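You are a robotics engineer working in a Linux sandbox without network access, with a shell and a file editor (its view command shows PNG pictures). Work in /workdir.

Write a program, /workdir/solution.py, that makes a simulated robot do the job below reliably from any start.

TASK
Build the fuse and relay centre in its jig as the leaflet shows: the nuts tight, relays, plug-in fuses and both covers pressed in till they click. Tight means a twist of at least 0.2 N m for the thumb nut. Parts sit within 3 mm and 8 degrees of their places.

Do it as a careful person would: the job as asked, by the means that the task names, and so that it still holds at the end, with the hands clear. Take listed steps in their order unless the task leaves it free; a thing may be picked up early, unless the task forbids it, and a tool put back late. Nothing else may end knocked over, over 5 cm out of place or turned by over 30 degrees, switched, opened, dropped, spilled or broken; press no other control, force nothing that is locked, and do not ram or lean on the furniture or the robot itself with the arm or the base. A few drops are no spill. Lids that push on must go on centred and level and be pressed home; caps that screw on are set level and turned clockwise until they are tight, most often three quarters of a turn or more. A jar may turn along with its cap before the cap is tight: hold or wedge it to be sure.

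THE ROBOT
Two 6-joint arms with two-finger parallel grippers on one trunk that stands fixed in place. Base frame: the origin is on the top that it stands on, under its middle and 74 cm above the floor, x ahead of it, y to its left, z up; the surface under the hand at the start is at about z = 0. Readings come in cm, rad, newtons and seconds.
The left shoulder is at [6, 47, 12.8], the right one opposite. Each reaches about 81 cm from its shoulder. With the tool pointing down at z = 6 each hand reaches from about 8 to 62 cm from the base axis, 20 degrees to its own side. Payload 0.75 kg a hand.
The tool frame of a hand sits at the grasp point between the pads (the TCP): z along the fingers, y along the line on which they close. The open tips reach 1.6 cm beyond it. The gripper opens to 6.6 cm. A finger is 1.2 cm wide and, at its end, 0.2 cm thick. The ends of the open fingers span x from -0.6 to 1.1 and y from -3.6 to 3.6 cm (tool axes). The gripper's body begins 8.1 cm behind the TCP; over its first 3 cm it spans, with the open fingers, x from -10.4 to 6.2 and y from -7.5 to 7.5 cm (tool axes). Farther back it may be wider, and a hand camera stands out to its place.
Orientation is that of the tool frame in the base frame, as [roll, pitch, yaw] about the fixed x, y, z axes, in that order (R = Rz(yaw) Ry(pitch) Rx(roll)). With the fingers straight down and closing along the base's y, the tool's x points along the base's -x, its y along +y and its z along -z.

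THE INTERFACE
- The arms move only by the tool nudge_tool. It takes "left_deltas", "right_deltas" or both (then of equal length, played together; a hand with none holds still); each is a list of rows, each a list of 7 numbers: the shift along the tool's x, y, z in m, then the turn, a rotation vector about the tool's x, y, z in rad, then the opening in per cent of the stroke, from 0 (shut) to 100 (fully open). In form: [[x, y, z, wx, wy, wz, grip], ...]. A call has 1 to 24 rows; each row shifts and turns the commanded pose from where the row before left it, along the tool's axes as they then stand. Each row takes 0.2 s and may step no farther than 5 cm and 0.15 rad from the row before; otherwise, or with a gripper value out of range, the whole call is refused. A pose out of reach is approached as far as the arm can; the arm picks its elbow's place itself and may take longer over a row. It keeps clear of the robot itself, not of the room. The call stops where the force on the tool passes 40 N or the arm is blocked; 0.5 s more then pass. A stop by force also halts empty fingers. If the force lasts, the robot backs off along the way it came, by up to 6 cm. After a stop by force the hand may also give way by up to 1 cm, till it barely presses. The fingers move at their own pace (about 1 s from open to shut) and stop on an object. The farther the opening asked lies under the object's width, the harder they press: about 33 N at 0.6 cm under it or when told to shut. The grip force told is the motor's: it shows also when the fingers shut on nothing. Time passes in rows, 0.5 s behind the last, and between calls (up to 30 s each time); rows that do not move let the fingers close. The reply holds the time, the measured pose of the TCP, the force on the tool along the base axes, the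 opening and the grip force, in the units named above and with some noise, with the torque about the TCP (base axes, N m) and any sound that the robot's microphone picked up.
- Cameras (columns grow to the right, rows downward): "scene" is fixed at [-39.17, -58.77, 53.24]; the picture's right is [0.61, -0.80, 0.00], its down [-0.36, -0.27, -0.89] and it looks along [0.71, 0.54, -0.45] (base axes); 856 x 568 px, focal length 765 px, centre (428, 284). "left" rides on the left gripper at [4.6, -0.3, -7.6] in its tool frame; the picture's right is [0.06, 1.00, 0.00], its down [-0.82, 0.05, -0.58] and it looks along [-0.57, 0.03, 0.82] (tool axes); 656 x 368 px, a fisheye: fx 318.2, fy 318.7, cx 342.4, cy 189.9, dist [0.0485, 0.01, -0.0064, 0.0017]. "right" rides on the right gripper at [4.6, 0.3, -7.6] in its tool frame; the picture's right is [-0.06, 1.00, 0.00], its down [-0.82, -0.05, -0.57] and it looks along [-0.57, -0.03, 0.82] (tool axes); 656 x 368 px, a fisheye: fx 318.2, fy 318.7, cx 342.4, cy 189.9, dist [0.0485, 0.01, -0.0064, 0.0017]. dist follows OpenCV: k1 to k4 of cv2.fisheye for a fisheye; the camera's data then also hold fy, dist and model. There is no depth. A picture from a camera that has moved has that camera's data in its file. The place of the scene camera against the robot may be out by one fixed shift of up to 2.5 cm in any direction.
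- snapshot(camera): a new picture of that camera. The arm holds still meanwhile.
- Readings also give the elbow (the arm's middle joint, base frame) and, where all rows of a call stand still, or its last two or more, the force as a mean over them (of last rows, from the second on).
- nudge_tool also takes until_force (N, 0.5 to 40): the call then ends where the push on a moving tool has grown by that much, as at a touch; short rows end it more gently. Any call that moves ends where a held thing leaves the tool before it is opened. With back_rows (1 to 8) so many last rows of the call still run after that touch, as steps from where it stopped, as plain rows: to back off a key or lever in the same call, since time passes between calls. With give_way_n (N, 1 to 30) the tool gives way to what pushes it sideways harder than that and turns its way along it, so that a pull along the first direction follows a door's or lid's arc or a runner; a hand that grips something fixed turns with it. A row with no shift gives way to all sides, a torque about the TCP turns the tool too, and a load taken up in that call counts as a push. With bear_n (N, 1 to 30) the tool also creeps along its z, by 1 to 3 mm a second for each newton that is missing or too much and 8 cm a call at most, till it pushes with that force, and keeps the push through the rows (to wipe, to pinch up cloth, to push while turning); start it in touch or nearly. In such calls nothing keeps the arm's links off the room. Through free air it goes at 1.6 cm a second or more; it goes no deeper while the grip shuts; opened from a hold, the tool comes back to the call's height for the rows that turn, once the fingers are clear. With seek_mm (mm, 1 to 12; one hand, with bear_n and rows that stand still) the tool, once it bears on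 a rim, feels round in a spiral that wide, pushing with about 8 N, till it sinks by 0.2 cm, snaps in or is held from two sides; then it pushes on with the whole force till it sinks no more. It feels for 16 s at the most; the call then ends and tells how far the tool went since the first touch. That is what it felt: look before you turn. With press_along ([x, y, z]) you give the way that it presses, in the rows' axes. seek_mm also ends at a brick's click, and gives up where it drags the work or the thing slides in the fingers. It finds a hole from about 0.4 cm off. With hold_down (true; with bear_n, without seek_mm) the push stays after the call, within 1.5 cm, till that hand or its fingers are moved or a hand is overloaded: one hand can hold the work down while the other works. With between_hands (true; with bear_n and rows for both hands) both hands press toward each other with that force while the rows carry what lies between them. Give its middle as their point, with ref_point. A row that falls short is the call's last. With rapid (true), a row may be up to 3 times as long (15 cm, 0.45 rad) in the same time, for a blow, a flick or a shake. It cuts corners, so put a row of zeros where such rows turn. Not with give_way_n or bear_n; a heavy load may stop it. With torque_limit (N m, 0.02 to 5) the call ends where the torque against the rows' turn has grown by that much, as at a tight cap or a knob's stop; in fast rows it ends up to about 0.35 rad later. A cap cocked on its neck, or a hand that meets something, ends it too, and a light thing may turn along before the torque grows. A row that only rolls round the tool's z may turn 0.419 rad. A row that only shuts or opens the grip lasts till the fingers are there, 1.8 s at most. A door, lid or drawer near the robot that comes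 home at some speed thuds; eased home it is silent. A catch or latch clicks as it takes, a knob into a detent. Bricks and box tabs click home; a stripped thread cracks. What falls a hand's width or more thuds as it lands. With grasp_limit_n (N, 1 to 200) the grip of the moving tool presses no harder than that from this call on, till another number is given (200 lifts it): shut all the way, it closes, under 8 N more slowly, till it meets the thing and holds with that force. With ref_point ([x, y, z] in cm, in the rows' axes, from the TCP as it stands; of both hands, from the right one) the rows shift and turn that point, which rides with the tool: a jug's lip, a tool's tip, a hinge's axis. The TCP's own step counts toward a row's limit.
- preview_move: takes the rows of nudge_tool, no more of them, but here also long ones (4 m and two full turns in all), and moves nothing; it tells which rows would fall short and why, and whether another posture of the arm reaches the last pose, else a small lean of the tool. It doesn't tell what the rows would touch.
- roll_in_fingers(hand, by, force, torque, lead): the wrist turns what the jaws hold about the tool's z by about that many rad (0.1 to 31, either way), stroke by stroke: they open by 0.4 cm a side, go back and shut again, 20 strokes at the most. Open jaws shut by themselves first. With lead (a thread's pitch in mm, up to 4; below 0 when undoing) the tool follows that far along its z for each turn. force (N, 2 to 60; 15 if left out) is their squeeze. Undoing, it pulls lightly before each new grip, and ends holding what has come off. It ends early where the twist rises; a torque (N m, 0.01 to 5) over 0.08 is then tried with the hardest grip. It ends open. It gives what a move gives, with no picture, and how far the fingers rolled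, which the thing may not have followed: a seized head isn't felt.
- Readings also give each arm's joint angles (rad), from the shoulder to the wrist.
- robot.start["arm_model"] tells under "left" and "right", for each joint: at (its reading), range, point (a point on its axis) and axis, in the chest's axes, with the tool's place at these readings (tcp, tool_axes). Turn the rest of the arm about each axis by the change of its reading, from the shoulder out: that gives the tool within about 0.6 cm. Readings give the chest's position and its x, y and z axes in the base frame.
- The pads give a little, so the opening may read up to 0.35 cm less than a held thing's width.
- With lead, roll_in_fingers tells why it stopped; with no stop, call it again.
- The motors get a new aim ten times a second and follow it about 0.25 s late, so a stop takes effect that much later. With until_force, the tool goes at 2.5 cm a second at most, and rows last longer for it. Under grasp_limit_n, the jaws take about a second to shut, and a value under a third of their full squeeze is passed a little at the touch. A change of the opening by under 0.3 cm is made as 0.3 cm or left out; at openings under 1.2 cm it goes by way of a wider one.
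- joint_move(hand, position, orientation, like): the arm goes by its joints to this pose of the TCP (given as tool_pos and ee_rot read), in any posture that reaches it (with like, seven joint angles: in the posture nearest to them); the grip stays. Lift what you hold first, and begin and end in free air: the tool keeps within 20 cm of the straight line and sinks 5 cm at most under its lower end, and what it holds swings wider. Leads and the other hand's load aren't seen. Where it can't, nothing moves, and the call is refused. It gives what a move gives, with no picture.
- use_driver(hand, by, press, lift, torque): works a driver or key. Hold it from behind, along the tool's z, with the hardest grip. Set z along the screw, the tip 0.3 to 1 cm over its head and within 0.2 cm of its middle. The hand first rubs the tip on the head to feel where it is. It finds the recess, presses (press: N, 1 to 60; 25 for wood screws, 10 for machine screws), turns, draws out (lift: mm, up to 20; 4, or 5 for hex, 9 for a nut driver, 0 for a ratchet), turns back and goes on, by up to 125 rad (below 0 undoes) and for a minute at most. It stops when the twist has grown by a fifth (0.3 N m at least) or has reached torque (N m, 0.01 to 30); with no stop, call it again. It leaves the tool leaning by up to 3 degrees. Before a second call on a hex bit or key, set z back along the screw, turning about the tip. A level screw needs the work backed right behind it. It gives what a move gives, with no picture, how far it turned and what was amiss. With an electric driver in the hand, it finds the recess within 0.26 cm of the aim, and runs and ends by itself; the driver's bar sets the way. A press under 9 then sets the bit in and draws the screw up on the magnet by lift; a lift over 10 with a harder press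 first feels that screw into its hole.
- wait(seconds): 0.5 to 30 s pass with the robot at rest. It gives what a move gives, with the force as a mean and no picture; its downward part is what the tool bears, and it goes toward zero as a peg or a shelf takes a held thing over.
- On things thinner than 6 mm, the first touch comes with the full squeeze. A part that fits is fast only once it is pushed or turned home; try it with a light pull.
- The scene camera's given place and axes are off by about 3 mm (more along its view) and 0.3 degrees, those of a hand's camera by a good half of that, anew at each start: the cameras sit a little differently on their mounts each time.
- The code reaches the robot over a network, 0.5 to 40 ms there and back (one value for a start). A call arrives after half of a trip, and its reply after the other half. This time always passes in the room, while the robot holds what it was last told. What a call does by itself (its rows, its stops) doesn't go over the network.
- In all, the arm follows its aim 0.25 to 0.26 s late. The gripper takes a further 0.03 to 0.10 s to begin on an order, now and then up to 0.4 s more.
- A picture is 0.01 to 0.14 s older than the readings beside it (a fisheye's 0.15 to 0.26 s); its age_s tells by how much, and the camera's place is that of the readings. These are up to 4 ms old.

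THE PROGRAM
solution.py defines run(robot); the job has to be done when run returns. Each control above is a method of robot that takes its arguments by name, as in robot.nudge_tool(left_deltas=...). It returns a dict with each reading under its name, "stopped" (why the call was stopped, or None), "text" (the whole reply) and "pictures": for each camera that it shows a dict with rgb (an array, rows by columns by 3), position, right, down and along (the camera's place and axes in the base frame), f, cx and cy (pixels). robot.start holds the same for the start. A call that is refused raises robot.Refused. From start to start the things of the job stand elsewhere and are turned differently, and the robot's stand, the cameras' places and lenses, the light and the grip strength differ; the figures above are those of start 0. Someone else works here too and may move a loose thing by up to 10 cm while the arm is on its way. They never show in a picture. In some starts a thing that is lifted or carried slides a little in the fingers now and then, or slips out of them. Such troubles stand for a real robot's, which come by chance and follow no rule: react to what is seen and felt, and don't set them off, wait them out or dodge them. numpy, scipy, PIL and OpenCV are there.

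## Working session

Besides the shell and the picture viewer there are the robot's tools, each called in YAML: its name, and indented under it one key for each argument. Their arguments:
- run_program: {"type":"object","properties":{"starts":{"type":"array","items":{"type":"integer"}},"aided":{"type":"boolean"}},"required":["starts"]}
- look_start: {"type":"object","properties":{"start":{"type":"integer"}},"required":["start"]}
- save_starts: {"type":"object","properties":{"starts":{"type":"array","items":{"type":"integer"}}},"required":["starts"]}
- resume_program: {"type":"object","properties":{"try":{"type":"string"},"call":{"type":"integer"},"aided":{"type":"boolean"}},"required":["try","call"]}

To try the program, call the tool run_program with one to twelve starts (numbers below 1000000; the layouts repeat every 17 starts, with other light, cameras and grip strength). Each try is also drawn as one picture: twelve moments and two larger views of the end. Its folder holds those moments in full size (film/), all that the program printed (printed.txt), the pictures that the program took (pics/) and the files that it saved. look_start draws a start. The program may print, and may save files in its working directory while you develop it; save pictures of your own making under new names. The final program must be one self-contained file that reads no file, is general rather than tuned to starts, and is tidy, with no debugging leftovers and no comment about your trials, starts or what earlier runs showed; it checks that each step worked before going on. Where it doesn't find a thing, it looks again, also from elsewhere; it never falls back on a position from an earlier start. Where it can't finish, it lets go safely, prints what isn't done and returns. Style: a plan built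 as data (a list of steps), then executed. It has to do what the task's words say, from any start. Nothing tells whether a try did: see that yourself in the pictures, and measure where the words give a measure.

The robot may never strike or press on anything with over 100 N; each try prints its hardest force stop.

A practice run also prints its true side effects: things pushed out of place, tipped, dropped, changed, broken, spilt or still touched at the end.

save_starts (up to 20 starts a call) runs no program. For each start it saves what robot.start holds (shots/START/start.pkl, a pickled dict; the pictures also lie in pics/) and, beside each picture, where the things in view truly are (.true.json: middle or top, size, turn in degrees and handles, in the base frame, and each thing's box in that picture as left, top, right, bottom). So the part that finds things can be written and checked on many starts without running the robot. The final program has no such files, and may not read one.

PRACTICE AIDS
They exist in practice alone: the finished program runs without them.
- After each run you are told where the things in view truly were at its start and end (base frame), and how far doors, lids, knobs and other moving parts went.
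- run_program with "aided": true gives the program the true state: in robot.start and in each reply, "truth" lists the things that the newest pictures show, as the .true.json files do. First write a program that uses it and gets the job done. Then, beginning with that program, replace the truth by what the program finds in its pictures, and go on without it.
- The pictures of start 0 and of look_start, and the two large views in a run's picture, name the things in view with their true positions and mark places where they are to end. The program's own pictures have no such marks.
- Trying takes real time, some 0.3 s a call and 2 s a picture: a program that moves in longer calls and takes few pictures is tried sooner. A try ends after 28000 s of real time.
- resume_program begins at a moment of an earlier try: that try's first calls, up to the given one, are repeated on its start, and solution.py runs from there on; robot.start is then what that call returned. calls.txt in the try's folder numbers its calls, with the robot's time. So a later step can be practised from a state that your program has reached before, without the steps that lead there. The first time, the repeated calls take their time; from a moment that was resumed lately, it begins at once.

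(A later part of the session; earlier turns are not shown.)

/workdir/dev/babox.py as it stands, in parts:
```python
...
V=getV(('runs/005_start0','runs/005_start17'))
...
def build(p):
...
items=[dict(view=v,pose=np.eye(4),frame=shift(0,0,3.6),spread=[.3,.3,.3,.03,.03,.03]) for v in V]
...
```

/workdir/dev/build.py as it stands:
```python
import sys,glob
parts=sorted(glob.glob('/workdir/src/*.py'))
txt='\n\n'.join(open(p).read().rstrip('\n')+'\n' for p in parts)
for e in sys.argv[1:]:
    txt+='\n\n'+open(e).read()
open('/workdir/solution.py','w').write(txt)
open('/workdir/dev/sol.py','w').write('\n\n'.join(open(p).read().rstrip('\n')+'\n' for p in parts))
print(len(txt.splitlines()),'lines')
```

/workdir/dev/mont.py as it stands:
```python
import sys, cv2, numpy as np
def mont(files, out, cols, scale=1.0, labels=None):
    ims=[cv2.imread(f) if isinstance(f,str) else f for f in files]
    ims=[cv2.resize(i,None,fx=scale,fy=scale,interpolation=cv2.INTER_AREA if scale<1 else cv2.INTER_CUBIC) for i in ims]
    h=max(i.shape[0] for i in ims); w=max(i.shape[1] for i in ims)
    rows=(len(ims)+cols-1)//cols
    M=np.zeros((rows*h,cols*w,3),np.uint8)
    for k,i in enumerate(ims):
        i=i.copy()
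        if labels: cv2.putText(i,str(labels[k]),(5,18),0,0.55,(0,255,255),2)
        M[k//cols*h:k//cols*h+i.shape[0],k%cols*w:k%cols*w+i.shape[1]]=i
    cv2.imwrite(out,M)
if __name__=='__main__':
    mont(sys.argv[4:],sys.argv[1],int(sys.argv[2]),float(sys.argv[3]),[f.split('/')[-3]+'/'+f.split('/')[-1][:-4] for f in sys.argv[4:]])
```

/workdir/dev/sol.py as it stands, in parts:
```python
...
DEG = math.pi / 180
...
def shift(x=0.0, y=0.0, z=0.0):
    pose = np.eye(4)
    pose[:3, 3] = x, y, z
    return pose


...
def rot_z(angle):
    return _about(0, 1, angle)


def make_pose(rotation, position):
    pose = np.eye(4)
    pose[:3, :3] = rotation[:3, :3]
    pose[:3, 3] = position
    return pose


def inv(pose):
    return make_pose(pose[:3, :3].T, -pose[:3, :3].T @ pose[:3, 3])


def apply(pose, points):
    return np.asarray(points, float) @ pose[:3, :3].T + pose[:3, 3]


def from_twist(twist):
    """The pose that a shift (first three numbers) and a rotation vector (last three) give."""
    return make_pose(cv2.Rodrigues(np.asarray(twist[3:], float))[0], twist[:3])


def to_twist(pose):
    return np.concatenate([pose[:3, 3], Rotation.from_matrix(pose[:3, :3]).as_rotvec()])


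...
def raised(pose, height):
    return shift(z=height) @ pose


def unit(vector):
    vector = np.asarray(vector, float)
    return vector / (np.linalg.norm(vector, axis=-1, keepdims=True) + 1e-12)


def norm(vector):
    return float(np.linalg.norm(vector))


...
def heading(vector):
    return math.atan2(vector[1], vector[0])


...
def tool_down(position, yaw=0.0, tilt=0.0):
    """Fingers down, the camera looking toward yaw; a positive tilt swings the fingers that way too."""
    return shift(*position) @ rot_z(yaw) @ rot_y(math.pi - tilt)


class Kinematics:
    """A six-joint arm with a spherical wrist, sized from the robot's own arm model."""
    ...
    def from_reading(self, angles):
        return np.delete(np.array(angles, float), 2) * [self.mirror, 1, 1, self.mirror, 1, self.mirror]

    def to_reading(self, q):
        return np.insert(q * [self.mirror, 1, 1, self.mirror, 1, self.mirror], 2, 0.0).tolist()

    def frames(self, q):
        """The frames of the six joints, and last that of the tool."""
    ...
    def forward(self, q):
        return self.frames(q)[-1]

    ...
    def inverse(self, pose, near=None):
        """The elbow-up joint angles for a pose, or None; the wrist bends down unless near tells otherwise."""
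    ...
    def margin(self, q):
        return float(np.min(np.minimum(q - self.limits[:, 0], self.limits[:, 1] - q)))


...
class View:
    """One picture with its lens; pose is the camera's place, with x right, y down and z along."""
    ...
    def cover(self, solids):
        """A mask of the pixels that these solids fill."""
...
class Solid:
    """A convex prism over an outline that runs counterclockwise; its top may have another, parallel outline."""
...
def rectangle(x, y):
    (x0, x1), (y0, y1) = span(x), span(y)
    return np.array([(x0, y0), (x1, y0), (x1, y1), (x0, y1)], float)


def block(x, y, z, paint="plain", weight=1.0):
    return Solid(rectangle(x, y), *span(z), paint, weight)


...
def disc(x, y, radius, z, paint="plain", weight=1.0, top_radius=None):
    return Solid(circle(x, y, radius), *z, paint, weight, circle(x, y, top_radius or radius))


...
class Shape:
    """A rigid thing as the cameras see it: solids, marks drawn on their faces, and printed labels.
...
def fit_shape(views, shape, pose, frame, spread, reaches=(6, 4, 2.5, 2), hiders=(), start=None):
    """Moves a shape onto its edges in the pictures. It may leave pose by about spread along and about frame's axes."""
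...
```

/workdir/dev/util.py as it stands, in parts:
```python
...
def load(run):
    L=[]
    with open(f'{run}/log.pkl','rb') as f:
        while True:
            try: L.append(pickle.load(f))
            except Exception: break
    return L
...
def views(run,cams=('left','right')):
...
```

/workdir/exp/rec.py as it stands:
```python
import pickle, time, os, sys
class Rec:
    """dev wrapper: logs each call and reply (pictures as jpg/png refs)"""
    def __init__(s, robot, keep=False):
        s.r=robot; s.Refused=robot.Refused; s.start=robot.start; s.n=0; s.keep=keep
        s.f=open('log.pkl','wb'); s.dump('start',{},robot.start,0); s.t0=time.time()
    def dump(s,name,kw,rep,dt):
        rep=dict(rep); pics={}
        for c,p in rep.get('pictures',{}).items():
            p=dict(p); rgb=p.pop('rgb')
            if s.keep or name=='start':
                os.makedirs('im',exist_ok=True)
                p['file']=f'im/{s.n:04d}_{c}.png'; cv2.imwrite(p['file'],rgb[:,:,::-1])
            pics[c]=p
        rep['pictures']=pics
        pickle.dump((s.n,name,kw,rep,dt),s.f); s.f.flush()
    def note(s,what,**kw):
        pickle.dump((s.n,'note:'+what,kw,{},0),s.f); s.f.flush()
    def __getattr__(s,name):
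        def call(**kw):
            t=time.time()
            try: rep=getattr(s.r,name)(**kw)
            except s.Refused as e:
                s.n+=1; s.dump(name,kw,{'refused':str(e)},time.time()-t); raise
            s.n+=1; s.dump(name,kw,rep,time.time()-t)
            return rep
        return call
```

View /workdir/tmp/a.png

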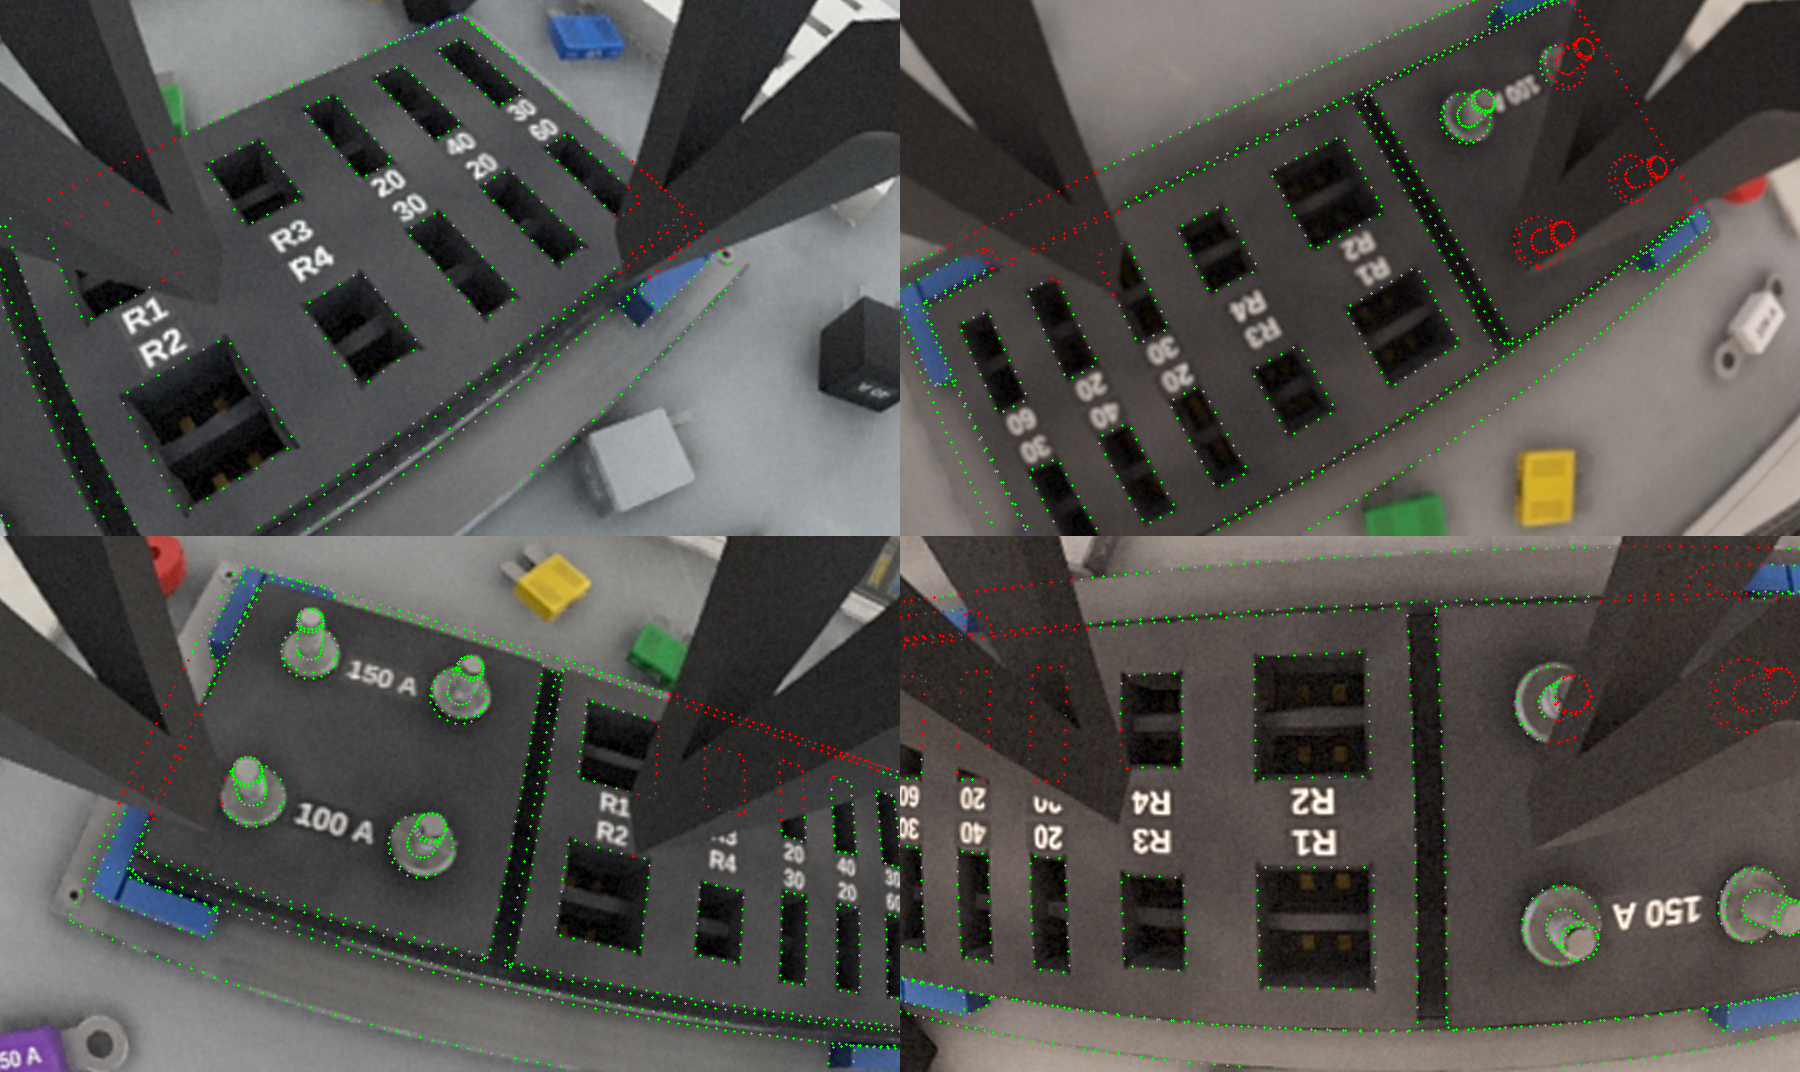

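```bash
ls /workdir/data
```

```text
armD.pkl
ba0.pkl
boxP.pkl
```

```bash
cd /workdir; export OMP_NUM_THREADS=1 OPENBLAS_NUM_THREADS=1; cat > dev/babox2.py <<'E'
import sys; sys.path.insert(0,'dev')
from babox import *
import babox
P=pickle.load(open('data/boxP.pkl','rb'))
P=ba(build,P,items,fixed=('top','pitch'),rounds=7,first=(6,4,2.5,2),verbose=False)
pickle.dump(P,open('data/boxP.pkl','wb'))
S=build(P)
Pc,tm,free=pickle.load(open('data/ba0.pkl','rb'))
D={}
del items[:]; del V[:]
for run in ('runs/005_start0','runs/005_start17','runs/005_start34','runs/005_start4'):
    st=load(run)[0][3]; K={h:Kinematics(st['arm_model'][h],np.array(st['chest position'])) for h in('left','right')}
    D[run]=[]
    for v in views(run):
        C,q,cov=Pc[(run,v.n)]
        if q<0.9 or cov<0.3: continue
        C=C.copy(); C[:3,3]=(C[:3,3]-[-0.22,0,3])*0.96+[0,0,3.6]; v.pose=C; v.free=(free[(run,v.hand)]>.5).astype(np.uint8)
        f=fit_shape([v],S,np.eye(4),shift(0,0,3.6),[1,1,1,.1,.1,.1],(6,4,2.5,2,2))
        if f.score<0.6: continue
        h=v.hand; r=v.rep; T=make_pose(Rotation.from_euler('xyz',r[h+'_ee_rot']).as_matrix(),r[h+'_tool_pos'])
        qq=K[h].inverse(T,K[h].from_reading(r[h+'_joint angles']))
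        D[run].append(dict(h=h,C=inv(f.pose)@C,T=T,X=inv(T)@v.read_pose,q=qq,K=K[h],n=v.n,info=f.information,score=f.score))
    print(run,len(D[run]),np.median([np.sqrt(np.diag(np.linalg.inv(d['info']))) for d in D[run]],0)*[10,10,10,57,57,57])
pickle.dump(D,open('data/armD.pkl','wb'))
E
time python3 dev/babox2.py; cat > dev/armfit.py <<'E'
import sys; sys.path.insert(0,'dev')
from util import *; from sol import *
from scipy.optimize import least_squares
D=pickle.load(open('data/armD.pkl','rb'))
def grav(K,q):
    F=K.frames(q); ax=[f[:3,k] for f,k in zip(F,(2,1,1,2,1,2))]
    ms=[(1,(F[1][:3,3]+F[2][:3,3])/2,0.8),(2,(F[2][:3,3]+F[3][:3,3])/2,0.75),(5,apply(F[5],[-1.0,0,9]),0.9)]
    return np.array([sum(ax[j]@np.cross(p-F[j][:3,3],[0,0,-9.81*m])/100 for l,p,m in ms if l>=j) for j in range(6)])
for run in D:
    L=load(run); Q={h:[] for h in('left','right')}
    for d in D[run]:
        d['g']=grav(d['K'],d['q']); h=d['h']
        prev=[d['K'].from_reading(r[h+'_joint angles']) for n,name,kw,r,dt in L if n<d['n'] and h+'_joint angles' in r]
        s=np.zeros(6)
        for a,b in zip(prev,prev[1:]): s=np.clip(s+(b-a)/0.01,-1,1)
        d['s']=s
def fit(run,terms,show=False):
    def unpack(x):
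        i=4; out={}
        for h in('left','right'):
            out[h]={}
            for t in terms: out[h][t]=x[i:i+6]; i+=6
        return out
    def res(x,raw=False):
        B=shift(31+x[0],x[1],x[2])@rot_z(x[3]); u=unpack(x); R=[]
        for d in D[run]:
            p=u[d['h']]; q=d['q'].copy()
            if 'off' in p: q=q+p['off']
            if 'comp' in p: q=q+p['comp']*d['g']
            if 'dir' in p: q=q+p['dir']*d['s']
            if 'back' in p: q=q+p['back']*np.tanh(d['g']/np.array([1,.3,.3,.05,.05,.02]))
            if 'sin' in p: q=q+p['sin']*np.sin(d['q'])+p['cos']*np.cos(d['q'])
            T=d['K'].forward(q)
            if 'tool' in p: T=T@from_twist(p['tool']*[10,10,10,.1,.1,.1])
            Tt=B@d['C']@inv(d['X']); e=to_twist(inv(T)@Tt); R.append(e*[1,1,1,15,15,15])
        R=np.array(R)
        return R if raw else np.r_[R.ravel(),x[4:]*1.0]
    x0=np.zeros(4+12*len(terms)); x0[1]=2
    o=least_squares(res,x0,loss='soft_l1',f_scale=0.2); R=res(o.x,True)
    print(run[-7:],terms,len(R),'mm',(np.median(abs(R[:,:3]),0)*14.8).round(1),'deg',(np.median(abs(R[:,3:]),0)*1.48/15/DEG).round(2),'box',o.x[:4])
    if show:
        for h,p in unpack(o.x).items():
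            for t,v in p.items(): print('    ',h,t,(v/DEG).round(2) if t!='tool' else np.r_[v[:3]*100,v[3:]*.1/DEG].round(2))
if __name__=='__main__':
  for run in D:
    fit(run,['tool','off']);fit(run,['tool','off','dir']); fit(run,['tool','off','back']); fit(run,['tool','off','comp','back','dir'],True)
E
time python3 dev/armfit.py
```

```text
{'top': 3.6, 'hx': 5.19, 'ye': 13.74, 'g0': 2.67, 'g1': 3.43, 'row': 2.62, 's0': 6.09, 'pitch': 5.1, 'wr': 0.92, 'wh': 0.44, 'sh': 2.03, 'sr': 0.41, 'tr': 0.39, 'c0': 0.24, 'c1': -3.97, 'c2': -7.08, 'c3': -9.67, 'c4': -12.27, 'prow': 2.61, 'w0': 2.83, 'l0': 3.03, 'w1': 1.73, 'l1': 2.43, 'w2': 1.13, 'l2': 3.14, 'lx': 0.49, 'lz': -0.02, 'ax': 2.6, 'ay': 8.71, 'bx': 5.61, 'by': 14.22, 'bz': 2.65, 'kx0': 5.83, 'kx1': 6.64, 'ky0': 14.41, 'ky1': 15.23, 'kz': 2.13, 'klx': 3.0, 'kly': 11.49, 'jx': 7.68, 'jy': 15.83, 'jz': 0.79}
runs/005_start0 41 [0.057 0.064 0.129 0.076 0.148 0.04 ]
runs/005_start17 43 [0.062 0.066 0.13  0.077 0.145 0.04 ]
runs/005_start34 35 [0.063 0.067 0.144 0.088 0.157 0.041]
runs/005_start4 28 [0.068 0.074 0.125 0.075 0.148 0.039]
_start0 ['tool', 'off'] 41 mm [0.4 0.4 0.3] deg [0.16 0.15 0.06] box [0.344 3.192 0.398 0.005]
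_start0 ['tool', 'off', 'dir'] 41 mm [0.4 0.3 0.3] deg [0.15 0.11 0.06] box [0.266 3.185 0.49  0.005]
_start0 ['tool', 'off', 'back'] 41 mm [0.3 0.4 0.3] deg [0.13 0.12 0.07] box [0.304 3.21  0.514 0.005]
_start0 ['tool', 'off', 'comp', 'back', 'dir'] 41 mm [0.3 0.3 0.3] deg [0.12 0.09 0.05] box [0.145 3.228 0.625 0.005]
     left tool [-1.11  0.1  -2.15 -0.1  -0.25 -0.  ]
     left off [ 1.79 -0.65  0.18 -3.52 -0.11 -0.44]
     left comp [ 0.    0.06 -0.04 -0.22 -0.32 -0.04]
     left back [-0.   -0.65  0.18 -0.   -0.04  0.03]
     left dir [ 0.03 -0.05 -0.06  0.01 -0.01  0.04]
     right tool [ 1.81 -1.1  -1.43 -0.19 -0.07  0.01]
     right off [-0.58 -0.01 -0.39  2.35 -0.42  0.68]
     right comp [ 0.    0.02  0.02 -0.13 -0.5   0.04]
     right back [-0.   -0.01 -0.39 -0.03  0.02 -0.07]
     right dir [ 0.02  0.   -0.    0.05  0.02  0.01]
start17 ['tool', 'off'] 43 mm [0.5 0.4 0.3] deg [0.13 0.19 0.07] box [0.069 3.005 0.476 0.002]
start17 ['tool', 'off', 'dir'] 43 mm [0.3 0.2 0.3] deg [0.12 0.15 0.08] box [0.01  3.014 0.521 0.003]
start17 ['tool', 'off', 'back'] 43 mm [0.4 0.4 0.2] deg [0.14 0.15 0.08] box [0.031 3.009 0.585 0.003]
start17 ['tool', 'off', 'comp', 'back', 'dir'] 43 mm [0.3 0.3 0.3] deg [0.11 0.13 0.08] box [-0.074  2.965  0.761  0.003]
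     left tool [-2.71 -0.29 -1.15 -0.07 -0.18 -0.01]
     left off [ 1.45 -0.41  0.43 -3.51 -0.09 -0.65]
     left comp [-0.    0.02 -0.24 -0.81 -0.82 -0.02]
     left back [ 0.   -0.41  0.43  0.01  0.03 -0.13]
     left dir [ 0.03 -0.02 -0.02  0.02  0.01  0.04]
     right tool [ 0.45 -1.03 -2.07  0.14  0.11  0.01]
     right off [-0.67 -0.37  0.18  2.24 -0.4   0.65]
     right comp [ 0.    0.05 -0.16 -0.27 -0.31 -0.  ]
     right back [-0.   -0.37  0.18  0.   -0.02  0.01]
     right dir [ 0.02 -0.02 -0.05  0.04 -0.02  0.  ]
start34 ['tool', 'off'] 35 mm [0.4 0.5 0.4] deg [0.2  0.15 0.08] box [0.319 3.222 0.492 0.   ]
start34 ['tool', 'off', 'dir'] 35 mm [0.3 0.5 0.4] deg [0.16 0.15 0.06] box [0.182 3.233 0.598 0.001]
start34 ['tool', 'off', 'back'] 35 mm [0.4 0.5 0.4] deg [0.17 0.12 0.05] box [0.266 3.232 0.614 0.001]
start34 ['tool', 'off', 'comp', 'back', 'dir'] 35 mm [0.3 0.4 0.3] deg [0.16 0.15 0.06] box [0.043 3.259 0.829 0.002]
     left tool [ 3.14  1.35 -3.54 -0.17 -0.03 -0.  ]
     left off [ 1.73 -0.88 -0.13 -3.53  0.05 -0.37]
     left comp [-0.    0.09  0.13 -0.35 -0.62 -0.04]
     left back [ 0.   -0.88 -0.13  0.03  0.03 -0.09]
     left dir [ 0.06 -0.   -0.02  0.02  0.    0.12]
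     right tool [ 3.2  -1.03 -4.11  0.16 -0.1   0.01]
     right off [-0.53 -0.13  0.1   2.31 -0.29  0.98]
     right comp [ 0.    0.02 -0.17 -0.59 -0.67 -0.07]
     right back [-0.   -0.13  0.1   0.01 -0.01 -0.06]
     right dir [ 0.01 -0.03 -0.09  0.01 -0.07 -0.  ]
_start4 ['tool', 'off'] 28 mm [0.4 0.4 0.3] deg [0.12 0.2  0.06] box [-0.047 -6.48   0.209  0.01 ]
_start4 ['tool', 'off', 'dir'] 28 mm [0.3 0.3 0.3] deg [0.12 0.21 0.06] box [-0.028 -6.539  0.279  0.01 ]
_start4 ['tool', 'off', 'back'] 28 mm [0.4 0.4 0.4] deg [0.16 0.16 0.05] box [-0.053 -6.523  0.328  0.01 ]
_start4 ['tool', 'off', 'comp', 'back', 'dir'] 28 mm [0.3 0.3 0.3] deg [0.1  0.14 0.05] box [-0.073 -6.619  0.472  0.009]
     left tool [ 2.65 -1.5  -5.62  0.02 -0.14  0.05]
     left off [1.04 0.32 1.47 0.58 1.98 5.03]
     left comp [ 0.   -0.03 -0.9  -1.15 -0.53  0.21]
     left back [ 0.    0.32  1.47  0.01  0.09 -0.03]
     left dir [-0.02  0.04  0.13 -0.01  0.02  0.06]
     right tool [ 2.74 -0.67 -4.13 -0.19 -0.16 -0.01]
     right off [-0.   -0.16  0.21  1.87 -2.68 -0.67]
     right comp [ 0.    0.03 -0.09 -0.12 -0.31  0.04]
     right back [-0.   -0.16  0.21 -0.06 -0.06 -0.06]
     right dir [-0.01  0.   -0.02 -0.03 -0.   -0.02]
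real	0m49.587s
user	0m48.276s
sys	0m0.571s

real	0m42.109s
user	0m41.948s
sys	0m0.076s
```

```bash
cd /workdir
cat > tmp/f.py <<'E'
import sys; sys.path.insert(0,'dev')
from util import *; from sol import *
from armfit import grav
for k in range(17):
    st=pickle.load(open(f'shots/{k}/start.pkl','rb'))
    print(k,st['left_tool_pos'],st['left_ee_rot'],st['right_tool_pos'],st['right_ee_rot'],st['chest position'],np.round(Kinematics(st['arm_model']['left'],np.array(st['chest position'])).shoulder,1))
print(Kinematics(st['arm_model']['left'],np.array(st['chest position'])).limits)
L=load('runs/005_start17')
print([k for k in [l for l in L if l[1]=='snapshot'][0][3]])
import collections
print(collections.Counter(l[1] for l in L))
x=[l for l in L if l[1]=='nudge_tool'][5]; print(x[2],x[3]['text'],x[4])
E
python3 tmp/f.py; cat exp/collect1.py
```

```text
0 [37.17, 26.68, 22.67] [3.136, -0.009, 3.142] [33.94, -10.04, 22.56] [-3.131, -0.007, -3.14] [-0.0, 0.01, 12.79] [ 6.  47.  12.8]
1 [35.02, 5.69, 22.47] [3.128, -0.009, 3.141] [32.63, -26.23, 28.15] [-3.134, -0.007, -3.14] [0.0, 0.0, 12.8] [ 6.  47.  12.8]
2 [34.39, 8.62, 22.57] [3.131, -0.007, 3.14] [30.59, -17.84, 26.58] [-3.133, -0.005, 3.141] [0.02, -0.0, 12.79] [ 6.  47.  12.8]
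3 [28.84, 20.58, 29.88] [3.135, -0.009, 3.14] [34.58, -7.6, 22.52] [-3.131, -0.009, -3.14] [0.01, -0.01, 12.8] [ 6.  47.  12.8]
4 [28.97, 1.21, 22.51] [3.129, -0.009, 3.14] [27.74, -22.08, 31.62] [-3.133, -0.005, 3.142] [-0.02, -0.02, 12.79] [ 6.  47.  12.8]
5 [34.32, 8.79, 22.51] [3.129, -0.007, 3.14] [29.83, -19.18, 27.67] [-3.133, -0.007, -3.139] [0.02, -0.01, 12.78] [ 6.  47.  12.8]
6 [39.64, 47.07, 24.99] [3.141, -0.011, -3.141] [31.55, -31.58, 25.53] [-3.14, -0.009, -3.14] [0.0, 0.02, 12.82] [ 6.  47.  12.8]
7 [28.94, 1.65, 22.48] [3.129, -0.007, 3.14] [27.2, -22.69, 33.46] [-3.135, -0.009, -3.14] [0.0, -0.01, 12.81] [ 6.  47.  12.8]
8 [35.28, 3.37, 22.46] [3.129, -0.007, -3.141] [32.65, -30.0, 33.58] [-3.138, -0.007, -3.142] [0.01, 0.0, 12.79] [ 6.  47.  12.8]
9 [34.45, 8.1, 22.45] [3.129, -0.009, -3.142] [31.34, -16.44, 22.68] [-3.133, -0.007, -3.14] [0.01, 0.0, 12.79] [ 6.  47.  12.8]
10 [32.26, 14.75, 22.65] [3.131, -0.007, -3.141] [35.71, -21.82, 22.71] [-3.134, -0.007, -3.142] [-0.01, -0.01, 12.8] [ 6.  47.  12.8]
11 [33.99, 9.99, 22.6] [3.131, -0.009, 3.14] [36.41, -20.62, 22.75] [-3.138, -0.007, -3.14] [0.0, 0.01, 12.8] [ 6.  47.  12.8]
12 [33.58, 11.35, 22.54] [3.129, -0.009, 3.141] [29.35, -19.9, 27.89] [-3.133, -0.005, -3.141] [0.01, 0.01, 12.81] [ 6.  47.  12.8]
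13 [39.68, 46.96, 27.42] [3.14, -0.01, -3.14] [29.67, -42.52, 27.89] [-3.136, -0.007, -3.142] [0.01, -0.0, 12.78] [ 6.  47.  12.8]
14 [31.65, 15.98, 27.62] [3.131, -0.009, 3.14] [33.63, -11.16, 22.59] [-3.131, -0.005, 3.142] [0.0, 0.01, 12.79] [ 6.  47.  12.8]
15 [32.32, 14.46, 22.64] [3.131, -0.007, 3.14] [32.49, -14.23, 22.67] [-3.134, -0.007, -3.141] [-0.01, -0.02, 12.8] [ 6.  47.  12.8]
16 [36.22, 20.92, 22.66] [3.135, -0.009, 3.14] [34.06, -9.67, 22.57] [-3.131, -0.007, -3.14] [-0.0, -0.01, 12.81] [ 6.  47.  12.8]
[[-3.054  3.054]
 [-1.815  1.222]
 [ 0.035  3.107]
 [-3.054  3.054]
 [-1.833  2.199]
 [-3.054  3.054]]
['stopped', 'text', 'taken', 'truth', 'pictures']
Counter({'note:cmd': 84, 'nudge_tool': 80, 'joint_move': 62, 'snapshot': 49, 'wait': 48, 'start': 1})
{'right_deltas': [[np.float64(-0.0019589260771701333), np.float64(-0.0052982441999302665), np.float64(0.0030159015394603194), np.float64(0.00884699439377731), np.float64(-0.0016029971452812112), np.float64(-0.0031672988767607432), 100]]} time: 171.4
left_tool_pos: [25.07, 50.01, 19.63]
left_ee_rot: [-3.14, -0.012, -3.138]
left_ft_force: [2.8, 1.3, 0.0]
left_ft_torque: [0.02, -0.11, 0.0]
left_grip_width: 6.6
left_gripper_force: 0.1
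left_joint angles: [-0.157, -0.541, 0.0, 2.178, 0.0, 1.518, -0.155]
left_elbow: [-4.2, 45.39, 41.62]
right_tool_pos: [26.14, -2.72, 11.26]
right_ee_rot: [3.098, -0.04, -1.58]
right_ft_force: [-3.8, -4.1, -3.2]
right_ft_torque: [0.16, -0.02, -0.02]
right_grip_width: 6.6
right_gripper_force: 0.0
right_joint angles: [1.134, 0.52, 0.0, 1.206, 0.024, 1.47, -0.431]
right_elbow: [14.52, -28.8, 35.91]
right joints allow a turn about the tool's z of: [3.491, -2.618]
chest position: [0.02, 0.0, 12.8]
chest axes: [[1.0, 0.0, 0.0], [0.0, 1.0, 0.0], [0.0, 0.0, 1.0]] 0.7260439395904541
def run(robot):
    robot=Rec(robot,True)
    st=robot.start; chest=np.array(st['chest position'])
    K={h:Kinematics(st['arm_model'][h],chest) for h in('left','right')}
    rng=np.random.default_rng(int(abs(st['left_tool_pos'][0])*100))
    def meas(r,h): return make_pose(Rotation.from_euler('xyz',r[h+'_ee_rot']).as_matrix(),r[h+'_tool_pos'])
    def go(h,T):
        q=K[h].inverse(T)
        if q is None or K[h].margin(q)<0.1: return None
        try: return robot.joint_move(hand=h,position=T[:3,3].tolist(),orientation=Rotation.from_matrix(T[:3,:3]).as_euler('xyz').tolist(),like=K[h].to_reading(q))
        except robot.Refused as e: return None
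    park={'left':tool_down([25,50,20],0),'right':tool_down([25,-50,20],0)}
    print('t0',time.time())
    for h in('left','right'): go(h,park[h])
    robot.snapshot(camera='scene')
    for h in ('right','left'):
        sg=1 if h=='left' else -1
        n=0
        while n<24:
            yaw=rng.uniform(-np.pi,np.pi); tilt=rng.uniform(-45,20)*DEG; roll=rng.normal()*8*DEG
            look=np.array([31,3+sg*rng.uniform(-2,9),3]); d=rng.uniform(13,24)
            T=tool_down([0,0,0],yaw,tilt)@rot_x(roll)
            cam=apply(T,[4.6,0,-7.6]); al=T[:3,:3]@unit([-.42,0,.9])
            T[:3,3]=look-al*d-cam
            pts=apply(T,[[-11,0,-10],[6.5,0,-8],[0,8,-8],[0,-8,-8],[0,0,2],[0,0,-22]])
            if T[2,3]<10 or pts[:,2].min()<8.5 or pts[:,0].max()>45 or pts[:,0].min()<12: continue
            q=K[h].inverse(T)
            if q is None or q[2]<0.55: continue
            r=go(h,T)
            if r is None: continue
            n+=1
            robot.wait(seconds=0.5)
            robot.snapshot(camera=h)
        go(h,park[h])
    print('t1',time.time())
    for h in ('right','left'):
        sg=1 if h=='left' else -1
        for T in (tool_down([28,sg*2,12],-sg*90*DEG),tool_down([25,sg*35,10],0)):
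            go(h,raised(T,5)); r=go(h,T)
            if r is None: continue
            q0=K[h].inverse(T); cmd=T
            robot.note('cmd',hand=h,T=cmd)
            amp=np.array([.02,.05,.04,.03,.03,.03])
            for s in [.25,.5,.75,1,1,.75,.5,.25,0,-.25,-.5,-.75,-1,-1,-.75,-.5,-.25,0,1,-1]:
                T2=K[h].forward(q0+amp*s*[1,-1,1,1,1,1])
                n=int(norm(T2[:3,3]-cmd[:3,3])/3)+1
                rows=[]
                for i in range(n):
                    T3=between(cmd,T2,1/(n-i)); tw=to_twist(inv(cmd)@T3); cmd=T3
                    rows.append([*(tw[:3]/100),*tw[3:],100])
                robot.nudge_tool(**{h+'_deltas':rows}); robot.note('cmd',hand=h,T=cmd)
        go(h,park[h])
    print('t2',time.time())
```

```bash
cd /workdir; cat > src/40_things.py <<'E'
# ---------------------------------------------------------------- the hand

def _tapered(low, high, paint="dark", weight=0.0):
    """A solid between two level rectangles, each given as (x range, y range, z)."""
    return Solid(rectangle(*low[:2]), low[2], high[2], paint, weight, rectangle(*high[:2]))


# A finger's cross-sections from its root to its tip: x range, y range outward from the pad, z.
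FINGER = [((-2.0, 2.0), (0.62, 2.8), -7.5), ((-2.8, 2.8), (0.62, 2.8), -5.6), ((-2.8, 2.8), (0.62, 2.8), -4.9),
          ((-2.2, 2.2), (0.55, 2.4), -4.2), ((-1.38, 1.67), (0.36, 1.85), -2.3), ((-0.06, 0.93), (-0.01, 0.16), 1.44)]
HAND_BODY = [block((-3.5, 2.3), 15.0, (-10.5, -8.1)), block((2.3, 6.3), 2.4, (-10.5, -7.6)),
             block((-11.5, -3.5), 5.2, (-14.0, -9.8)), block(7.0, 7.0, (-22.0, -10.5))]


def finger_solids(opening, grow=0.0):
    solids = []
    for side in (1, -1):
        cuts = [((x0 - grow, x1 + grow), (side * (opening / 2 + y0 - grow), side * (opening / 2 + y1 + grow)), z)
                for (x0, x1), (y0, y1), z in FINGER]
        cuts[-1] = (*cuts[-1][:2], cuts[-1][2] + grow)
        solids += [_tapered(a, b, weight=float(b is cuts[-1])) for a, b in zip(cuts, cuts[1:])]
    return solids


# ---------------------------------------------------------------- the fuse box

# The box's frame: origin on the table, x toward the far row, y toward the studs.
DECK = 3.6
ROW = 2.6
STUD_COLUMNS = (11.2, 6.1)
WASHER_TOP, STUD_TOP = 4.02, 5.62
POCKET_COLUMNS = (0.24, -3.97, -7.08, -9.68, -12.28)
POCKET_SIZES = ((3.03, 2.83), (2.43, 1.73), (3.14, 1.13), (3.14, 1.13), (3.14, 1.13))


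def box_shape():
    solids = [block(10.38, (3.43, 13.74), (2.65, DECK)), block(10.38, (-13.74, 2.67), (2.65, DECK)),
              block(11.22, 28.44, (0.75, 2.65), "dark", 0.5), block(15.4, 32.0, (0.0, 0.75), weight=0.0)]
    marks, labels = [], []
    for side in (1, -1):
        for y in STUD_COLUMNS:
            solids += [disc(side * ROW, y, 0.92, (DECK, WASHER_TOP), "bright", 2.0),
                       disc(side * ROW, y, 0.4, (WASHER_TOP, STUD_TOP), "bright")]
        for y, size in zip(POCKET_COLUMNS, POCKET_SIZES):
            marks.append((rectangle(*size) + (side * ROW, y), DECK, "dark", 1))
            labels.append((side * 0.49, y, DECK, 0.31, 0.5))
        labels.append((side * ROW, 8.7, DECK, 0.35, 1.15))
        for end in (1, -1):
            solids += [block((side * 5.83, side * 6.64), (end * 11.5, end * 15.23), (0.75, 2.13), "blue"),
                       block((side * 3.0, side * 5.83), (end * 14.41, end * 15.23), (0.75, 2.13), "blue")]
    return Shape(solids, marks, labels, 0.4)


BOX = box_shape()
E
cat > src/50_arm.py <<'E'
# ---------------------------------------------------------------- moving an arm

FULL_OPENING = 6.6
WRIST, WRIST_AND_SHOULDER, ALL_JOINTS = [3, 4, 5], [1, 3, 4, 5], [0, 1, 2, 3, 4, 5]


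class Arm:
    """One arm with its camera.

    The joints sag and stick, so each is aimed past its goal by its slack, and they read wrong by
    offsets that calibrate() finds. All poses that go in or come out are true ones.
    """

    def __init__(self, robot, hand):
        self.robot, self.hand = robot, hand
        self.side = 1 if hand == "left" else -1
        self.kin = Kinematics(robot.start["arm_model"][hand], np.array(robot.start["chest position"]))
        self.offsets = np.zeros(6)
        self.q = self.kin.from_reading(robot.start[hand + "_joint angles"])
        self.read(robot.start)
        self.read_mount = inv(self.kin.forward(self.q)) @ View(robot.start["pictures"][hand]).read_pose
        self.mount = self.read_mount.copy()
        self.grip = FULL_OPENING
        self.bias = np.zeros(6)
        self.aim = self.q - self.slack(self.q)[0]

    def read(self, reply):
        turn = Rotation.from_euler("xyz", reply[self.hand + "_ee_rot"]).as_matrix()
        rough = self.kin.from_reading(reply[self.hand + "_joint angles"])
        fine = self.kin.inverse(make_pose(turn, reply[self.hand + "_tool_pos"]), rough)
        self.q = rough if fine is None or np.abs(fine - rough).max() > 0.03 else fine
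        self.opening = reply[self.hand + "_grip_width"]
        self.force = np.array(reply[self.hand + "_ft_force"])
        self.reply = reply

    @property
    def joints(self):
        return self.q + self.offsets

    @property
    def tool(self):
        return self.kin.forward(self.joints)

    def slack(self, q):
        """How far each joint sags from its aim, and how far to either side of that it sticks."""
        frames = self.kin.frames(q)
        reach = math.hypot(*(frames[4][:2, 3] - self.kin.shoulder[:2]))
        sag = np.array([0.0, 0.65 * reach - 6.0, 5.0, 0.0, 0.0, 0.0])
        stick = np.array([2.5, 0.22 * reach + 8.5, 9.0, 4.5, 6.5, 4.0])
        return sag / 1000 + self.bias, stick / 1000

    def nudge(self, rows, **options):
        self.read(self.robot.nudge_tool(**{self.hand + "_deltas": rows}, **options))
        return self.reply

    def percent(self):
        return float(np.clip(self.grip / FULL_OPENING * 100, 0, 100))

    def follow(self, path, free=True, **options):
        """Takes the joints through a list of angles; tells whether nothing stopped them."""
        start = here = self.joints
        aims, sides = [self.aim], np.zeros(6)
        for goal in path:
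            sides = np.where(np.abs(goal - here) > 2e-4, np.sign(goal - here), sides)
            sag, stick = self.slack(goal - self.offsets)
            aim = np.where(sides != 0, goal - self.offsets - sag + sides * stick, aims[-1])
            gap = to_twist(inv(self.kin.forward(aims[-1])) @ self.kin.forward(aim))
            count = int(max(norm(gap[:3]) / 4.0, norm(gap[3:]) / 0.135)) + 1
            aims += list(np.linspace(aims[-1], aim, count + 1)[1:])
            here = goal
        poses = [self.kin.forward(aim) for aim in aims]
        steps = [to_twist(inv(a) @ b) for a, b in zip(poses, poses[1:])]
        rows = [[*(step[:3] / 100).tolist(), *step[3:].tolist(), self.percent()] for step in steps]
        for first in range(0, len(rows), 24):
            if self.nudge(rows[first:first + 24], **options)["stopped"]:
                self.resume(sides)
                return False
        self.aim = aims[-1]
        if free:
            moved = (self.joints - start) * np.sign(here - start) > 0.003
            self.bias += np.where(moved, 0.5, np.where(sides != 0, 0.3, 0.0)) * np.clip(self.joints - here, -0.02, 0.02)
        return True

    def resume(self, sides=0.0):
        """Guesses the aim after a call in which the robot chose it."""
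        sag, stick = self.slack(self.q)
        self.aim = self.q - sag + sides * stick

    def line(self, goal, step=3.0, start=None):
        """Joint angles along the straight way to a pose, or None where the arm can't follow it."""
        path = [self.joints if start is None else start]
        origin = self.kin.forward(path[0])
        gap = to_twist(inv(origin) @ goal)
        count = int(max(norm(gap[:3]) / step, norm(gap[3:]) / 0.12)) + 1
        for share in np.arange(1, count + 1) / count:
            q = self.kin.inverse(origin @ from_twist(gap * share), path[-1])
            if q is None or self.kin.margin(q) < 0.02 or np.abs(q - path[-1]).max() > 0.6:
                return None
            path.append(q)
        return path[1:]

    def move(self, goal, step=3.0, **options):
        path = self.line(goal, step)
        return path is not None and self.follow(path, **options)

    def swing(self, goal):
        """Joint angles along the way on which all joints turn evenly to the given angles."""
        coarse = [self.kin.forward(q) for q in np.linspace(self.joints, goal, 9)]
        gaps = [to_twist(inv(a) @ b) for a, b in zip(coarse, coarse[1:])]
        count = int(8 * max(max(norm(gap[:3]) / 3.8, norm(gap[3:]) / 0.13) for gap in gaps)) + 1
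        return list(np.linspace(self.joints, goal, count + 1)[1:])

    def miss(self, goal, point):
        """The shift of a point of the tool, and the turn, that are left to go, in the base frame."""
        tool = self.tool
        return np.concatenate([apply(goal, point) - apply(tool, point), to_twist(goal @ inv(tool))[3:]])

    def settle(self, goal, point=(0.0, 0.0, 0.0), level=0.06, height=0.15, angle=1.2 * DEG, tries=5):
        """Corrects the tool's pose with as few joints as will do, since the wrist's stick the least."""
        allowed = np.array([level, level, height, angle, angle, angle])
        for _ in range(tries):
            miss = self.miss(goal, point) / allowed
            if np.abs(miss).max() < 1:
                return True
            jacobian = self.kin.jacobian(self.joints)
            jacobian[:3] += np.cross(jacobian[3:].T, self.tool[:3, :3] @ point).T
            jacobian /= allowed[:, None]
            for joints in (WRIST, WRIST_AND_SHOULDER, ALL_JOINTS):
                step = np.zeros(6)
                step[joints] = np.linalg.lstsq(jacobian[:, joints], miss, rcond=1e-3)[0]
                if np.abs(miss - jacobian @ step).max() < 0.6:
                    break
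            if not self.follow([self.joints + step]):
                return False
        return np.abs(self.miss(goal, point) / allowed).max() < 1

    def set_grip(self, opening, **options):
        self.grip = opening
        self.nudge([[0.0] * 6 + [self.percent()]], **options)

    def look(self):
        view = View(self.robot.snapshot(camera=self.hand)["pictures"][self.hand])
        view.q = self.kin.inverse(view.read_pose @ inv(self.read_mount), self.q)
        view.q = self.q if view.q is None else view.q
        view.opening = self.opening
        self.place(view)
        return view

    def place(self, view):
        """Gives a view its true pose and blanks out the fingers."""
        view.tool = self.kin.forward(view.q + self.offsets)
        view.pose = view.tool @ self.mount
        fingers = [solid.moved(view.tool) for solid in finger_solids(view.opening, 0.12)]
        view.free = view.in_lens & (1 - view.cover(fingers))


def viewpoint(point, distance, yaw, tilt):
    """The tool's pose that has a point in the camera's clear view, beyond the fingertips."""
    pose = tool_down((0, 0, 0), yaw, tilt)
    pose[:3, 3] = np.asarray(point) - apply(pose, np.array([4.6, 0.0, -7.6]) + distance * unit([-0.36, 0.0, 0.93]))
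    return pose
E
cat > exp/collect3.py <<'E'
def run(robot):
    robot=Rec(robot,True)
    A={h:Arm(robot,h) for h in('left','right')}
    def go(a,T,tag=None):
        q=a.kin.inverse(T)
        if q is None or a.kin.margin(q)<0.1: print('no ik',a.hand,T[:3,3]); return False
        ok=a.follow(a.swing(q)); log(a,'swing',q)
        if not ok: print('stopped',a.reply['stopped'])
        return ok
    def log(a,tag,goal,**k): robot.note('st',hand=a.hand,tag=tag,q=a.q.copy(),aim=a.aim.copy(),bias=a.bias.copy(),goal=goal,**k)
    park={h:tool_down([24,a.side*52,24],0) for h,a in A.items()}
    for h,a in A.items():
        T=a.tool.copy(); T[:3,3]=[26,T[1,3]+a.side*3,26]
        q=a.kin.inverse(T)
        a.read(robot.joint_move(hand=h,position=T[:3,3].tolist(),orientation=Rotation.from_matrix(T[:3,:3]).as_euler('xyz').tolist(),like=a.kin.to_reading(q))); a.aim=q
        go(a,park[h])
    for h,a in A.items():
        s=a.side
        def shot(p,d,yaw,tilt,tag):
            if go(a,viewpoint([p[0],s*p[1],p[2]],d,s*yaw*DEG,tilt*DEG)):
                a.look(); robot.note('tag',tag=tag)
        shot((30,0,3),34,0,-21,'over')
        for p,d,yaw,tilt in (((31,3,3),22,-50,-35),((30,0,3),22,-110,-5),((30,-2,3),21,-165,-25),((30,2,3),20,-90,-45),((30,0,3),22,-10,5),((30,3,3),21,60,-15)):
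            shot(p,d,yaw,tilt,'box')
        # controller test above the box
        for T in (tool_down([29,s*3,13],-s*90*DEG,0),tool_down([31,s*-4,13],-s*90*DEG,38*DEG)):
            go(a,raised(T,4))
            for k in range(3):
                G=shift(*np.random.uniform(-.5,.5,3))@T
                a.move(G); log(a,'move',G); n=robot.n; ok=a.settle(G); log(a,'settle',G,ok=ok,calls=robot.n-n)
                a.move(raised(G,-1.2),0.4); log(a,'down',raised(G,-1.2))
                a.move(raised(T,3))
        for p,d,yaw,tilt in (((48,8,0),36,0,-2),((50,32,0),36,0,-2),((52,52,0),36,0,-2),((33,48,0),33,0,-21),((33,24,0),33,0,-21),((16,14,0),32,0,-30),((8,22,0),33,-130,-5),((18,40,0),33,-90,-21)):
            shot(p,d,yaw,tilt,'survey')
        go(a,park[h])
E
python3 dev/build.py exp/rec.py exp/collect3.py; cat > tmp/f.py <<'E'
import sys; sys.path.insert(0,'dev')
from util import *; from sol import *
st=pickle.load(open('shots/0/start.pkl','rb'))
class R: start=st
for h in('left','right'):
    a=Arm(R,h); s=a.side
    for p,d,yaw,tilt in [((30,0,3),34,0,-21)]+list((((31,3,3),22,-50,-35),((30,0,3),22,-110,-5),((30,-2,3),21,-165,-25),((30,2,3),20,-90,-45),((30,0,3),22,-10,5),((30,3,3),21,60,-15)))+list((((48,8,0),36,0,-2),((50,32,0),36,0,-2),((52,52,0),36,0,-2),((33,48,0),33,0,-21),((33,24,0),33,0,-21),((16,14,0),32,0,-30),((8,22,0),33,-130,-5),((18,40,0),33,-90,-21))):
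        T=viewpoint([p[0],s*p[1],p[2]],d,s*yaw*DEG,tilt*DEG); q=a.kin.inverse(T)
        C=np.vstack([x.moved(T).corners for x in HAND_BODY])
        if h=='left': print(T[:3,3].round(1),q,'body x',C[:,0].min().round(),C[:,0].max().round(),'zmin',C[:,2].min().round(),'pole',np.hypot(C[:,0],C[:,1]).min().round())
v=View(st['pictures']['left']); v.q=a.q; a.mount=a.read_mount
for o in (6.6,3,0): v.opening=o; a.place(v); print(o,v.free.mean())
E
python3 tmp/f.py
```

```text
799 lines
[31.5  0.  28.3] None body x 28.0 47.0 zmin 33.0 pole 28.0
[34.  -0.6 15.5] None body x 30.0 47.0 zmin 17.0 pole 31.0
[30.8  2.1 16.2] [-1.092  0.635  0.848  0.065  1.718  0.835] body x 22.0 38.0 zmin 24.0 pole 22.0
[27.7 -2.6 15.1] [-1.315  0.684  0.856  0.437  1.602  1.579] body x 11.0 30.0 zmin 19.0 pole 12.0
[30.  -4.  12.7] None body x 22.0 38.0 zmin 11.0 pole 24.0
[25.6  0.8 15.6] [-1.199  0.487  1.118  0.075  1.491 -1.029] body x 18.0 37.0 zmin 23.0 pole 18.0
[30.1  3.2 15.3] [-0.975  0.421  1.253 -0.241  1.357 -1.984] body x 24.0 40.0 zmin 22.0 pole 25.0
[40.5  8.  26.2] None body x 34.0 52.0 zmin 34.0 pole 35.0
[42.5 32.  26.2] [-0.383  0.154  1.259 -0.013  1.76  -0.386] body x 36.0 54.0 zmin 34.0 pole 47.0
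[44.5 52.  26.2] [0.127 0.132 1.289 0.004 1.755 0.127] body x 38.0 56.0 zmin 34.0 pole 62.0
[34.5 48.  24.3] [ 0.028 -0.01   1.579  0.011  1.939  0.03 ] body x 31.0 50.0 zmin 29.0 pole 54.0
[34.5 24.  24.3] [-0.573  0.225  1.272 -0.211  1.948 -0.621] body x 31.0 50.0 zmin 29.0 pole 39.0
[21.1 14.  22.7] [-0.921  0.189  1.419 -0.426  1.845 -0.973] body x 19.0 38.0 zmin 25.0 pole 23.0
[11.4 26.  23.7] [-1.382 -0.436  1.969  0.068  1.663  0.891] body x 1.0 18.0 zmin 31.0 pole 16.0
[18.  38.5 24.3] [-0.917 -0.538  2.065  0.233  1.901  0.698] body x 10.0 26.0 zmin 29.0 pole 27.0
6.6 0.6168312566277837
3 0.5041257953340403
0 0.4556849814422057
```

```bash
cd /workdir; python3 - <<'E'
s=open('exp/collect3.py').read()
a=s.index("        def shot"); b=s.index("        # controller")
s=s[:a]+'''        def shot(p,d,yaw,tilt,tag):
            p=np.array([p[0],s*p[1],p[2]])
            if go(a,viewpoint(p,d,heading(p-a.kin.shoulder)+s*yaw*DEG,tilt*DEG)):
                a.look(); robot.note('tag',tag=tag)
        for v in BOXV: shot(*v,'box')
'''+s[b:]
a=s.index("        for p,d,yaw,tilt in (((48"); b=s.index("        go(a,park[h])\n",a)
s=s[:a]+"        for v in SURV: shot(*v,'survey')\n"+s[b:]
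s=s.replace("[31,s*-4,13]","[31,s*1,13]").replace("[29,s*3,13]","[29,s*7,13]")
s='''BOXV=[((31,2,3),33,20,-5),((31,6,3),22,60,-22),((31,6,3),21,0,-30),((31,6,3),21,-10,15),((31,6,3),21,-80,10),((31,6,3),21,-150,-40),((31,6,3),22,130,-40)]
SURV=[((47,6,0),36,35,10),((50,30,0),36,20,-2),((52,52,0),36,0,-2),((33,50,0),33,0,-21),((33,24,0),33,35,-18),((18,10,0),32,45,-12),((8,22,0),33,-30,-8),((20,38,0),33,-50,-21)]
'''+s
open('exp/collect3.py','w').write(s)
E
python3 dev/build.py exp/rec.py exp/collect3.py; cat > tmp/f.py <<'E'
import sys; sys.path.insert(0,'dev'); sys.path.insert(0,'.')
from util import *; from solution import *
st=pickle.load(open('shots/0/start.pkl','rb'))
class R: start=st
a=Arm(R,'left'); s=1
for p,d,yaw,tilt in BOXV+SURV:
        T=viewpoint(p,d,heading(np.array(p)-a.kin.shoulder)+s*yaw*DEG,tilt*DEG); q=a.kin.inverse(T)
        C=np.vstack([x.moved(T).corners for x in HAND_BODY])
        print(T[:3,3].round(1),q,'body x',C[:,0].min().round(),C[:,0].max().round(),'zmin',C[:,2].min().round(),'pole',np.hypot(C[:,0],C[:,1]).min().round())
E
python3 tmp/f.py
```

```text
799 lines
[27.   5.5 26.7] [-1.089  0.527  0.672 -0.035  2.024 -0.388] body x 21.0 38.0 zmin 34.0 pole 21.0
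[32.7  6.  16.2] [-0.873  0.671  0.827 -0.312  1.876 -0.956] body x 30.0 49.0 zmin 21.0 pole 30.0
[32.8  3.1 14.9] None body x 27.0 44.0 zmin 18.0 pole 28.0
[28.8 11.6 13.8] [-0.971  0.086  1.792 -0.069  1.009  0.256] body x 20.0 36.0 zmin 20.0 pole 24.0
[34.8  9.3 14.3] [-0.846  0.415  1.285 -0.176  1.443  1.597] body x 26.0 43.0 zmin 21.0 pole 26.0
[26.2  8.6 14.1] [-1.3    0.021  2.008  0.756  0.737  1.864] body x 9.0 27.0 zmin 14.0 pole 16.0
[32.8 11.4 15. ] [-0.648  0.168  1.779 -0.763  1.08  -1.559] body x 27.0 43.0 zmin 15.0 pole 32.0
[34.4  8.2 24.1] [-0.991  0.357  1.048  0.127  1.617 -0.803] body x 26.0 44.0 zmin 31.0 pole 27.0
[42.5 30.1 26.2] [-0.426  0.182  1.222 -0.014  1.77  -0.408] body x 36.0 55.0 zmin 34.0 pole 46.0
[44.6 51.2 26.2] [0.108 0.131 1.291 0.    1.755 0.   ] body x 38.0 57.0 zmin 34.0 pole 61.0
[34.5 50.2 24.3] [ 0.11  -0.005  1.573 -0.     1.94  -0.   ] body x 31.0 50.0 zmin 29.0 pole 56.0
[33.2 24.  24.3] [-0.616  0.169  1.337 -0.164  1.906 -0.554] body x 29.0 49.0 zmin 30.0 pole 37.0
[16.1 11.  23.2] [-1.223  0.149  1.382 -0.145  1.762 -0.767] body x 11.0 30.0 zmin 30.0 pole 13.0
[ 9.7 25.6 24. ] [-1.465 -0.392  1.931  0.074  1.722  0.556] body x 1.0 17.0 zmin 32.0 pole 14.0
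[20.2 36.5 24.3] [-0.862 -0.421  1.982  0.209  1.884  0.617] body x 13.0 29.0 zmin 29.0 pole 28.0
```

```bash
cd /workdir; sed -i 's/((31,6,3),21,0,-30)/((31,10,3),21,0,-22)/' exp/collect3.py; python3 dev/build.py exp/rec.py exp/collect3.py
```

```text
799 lines
```

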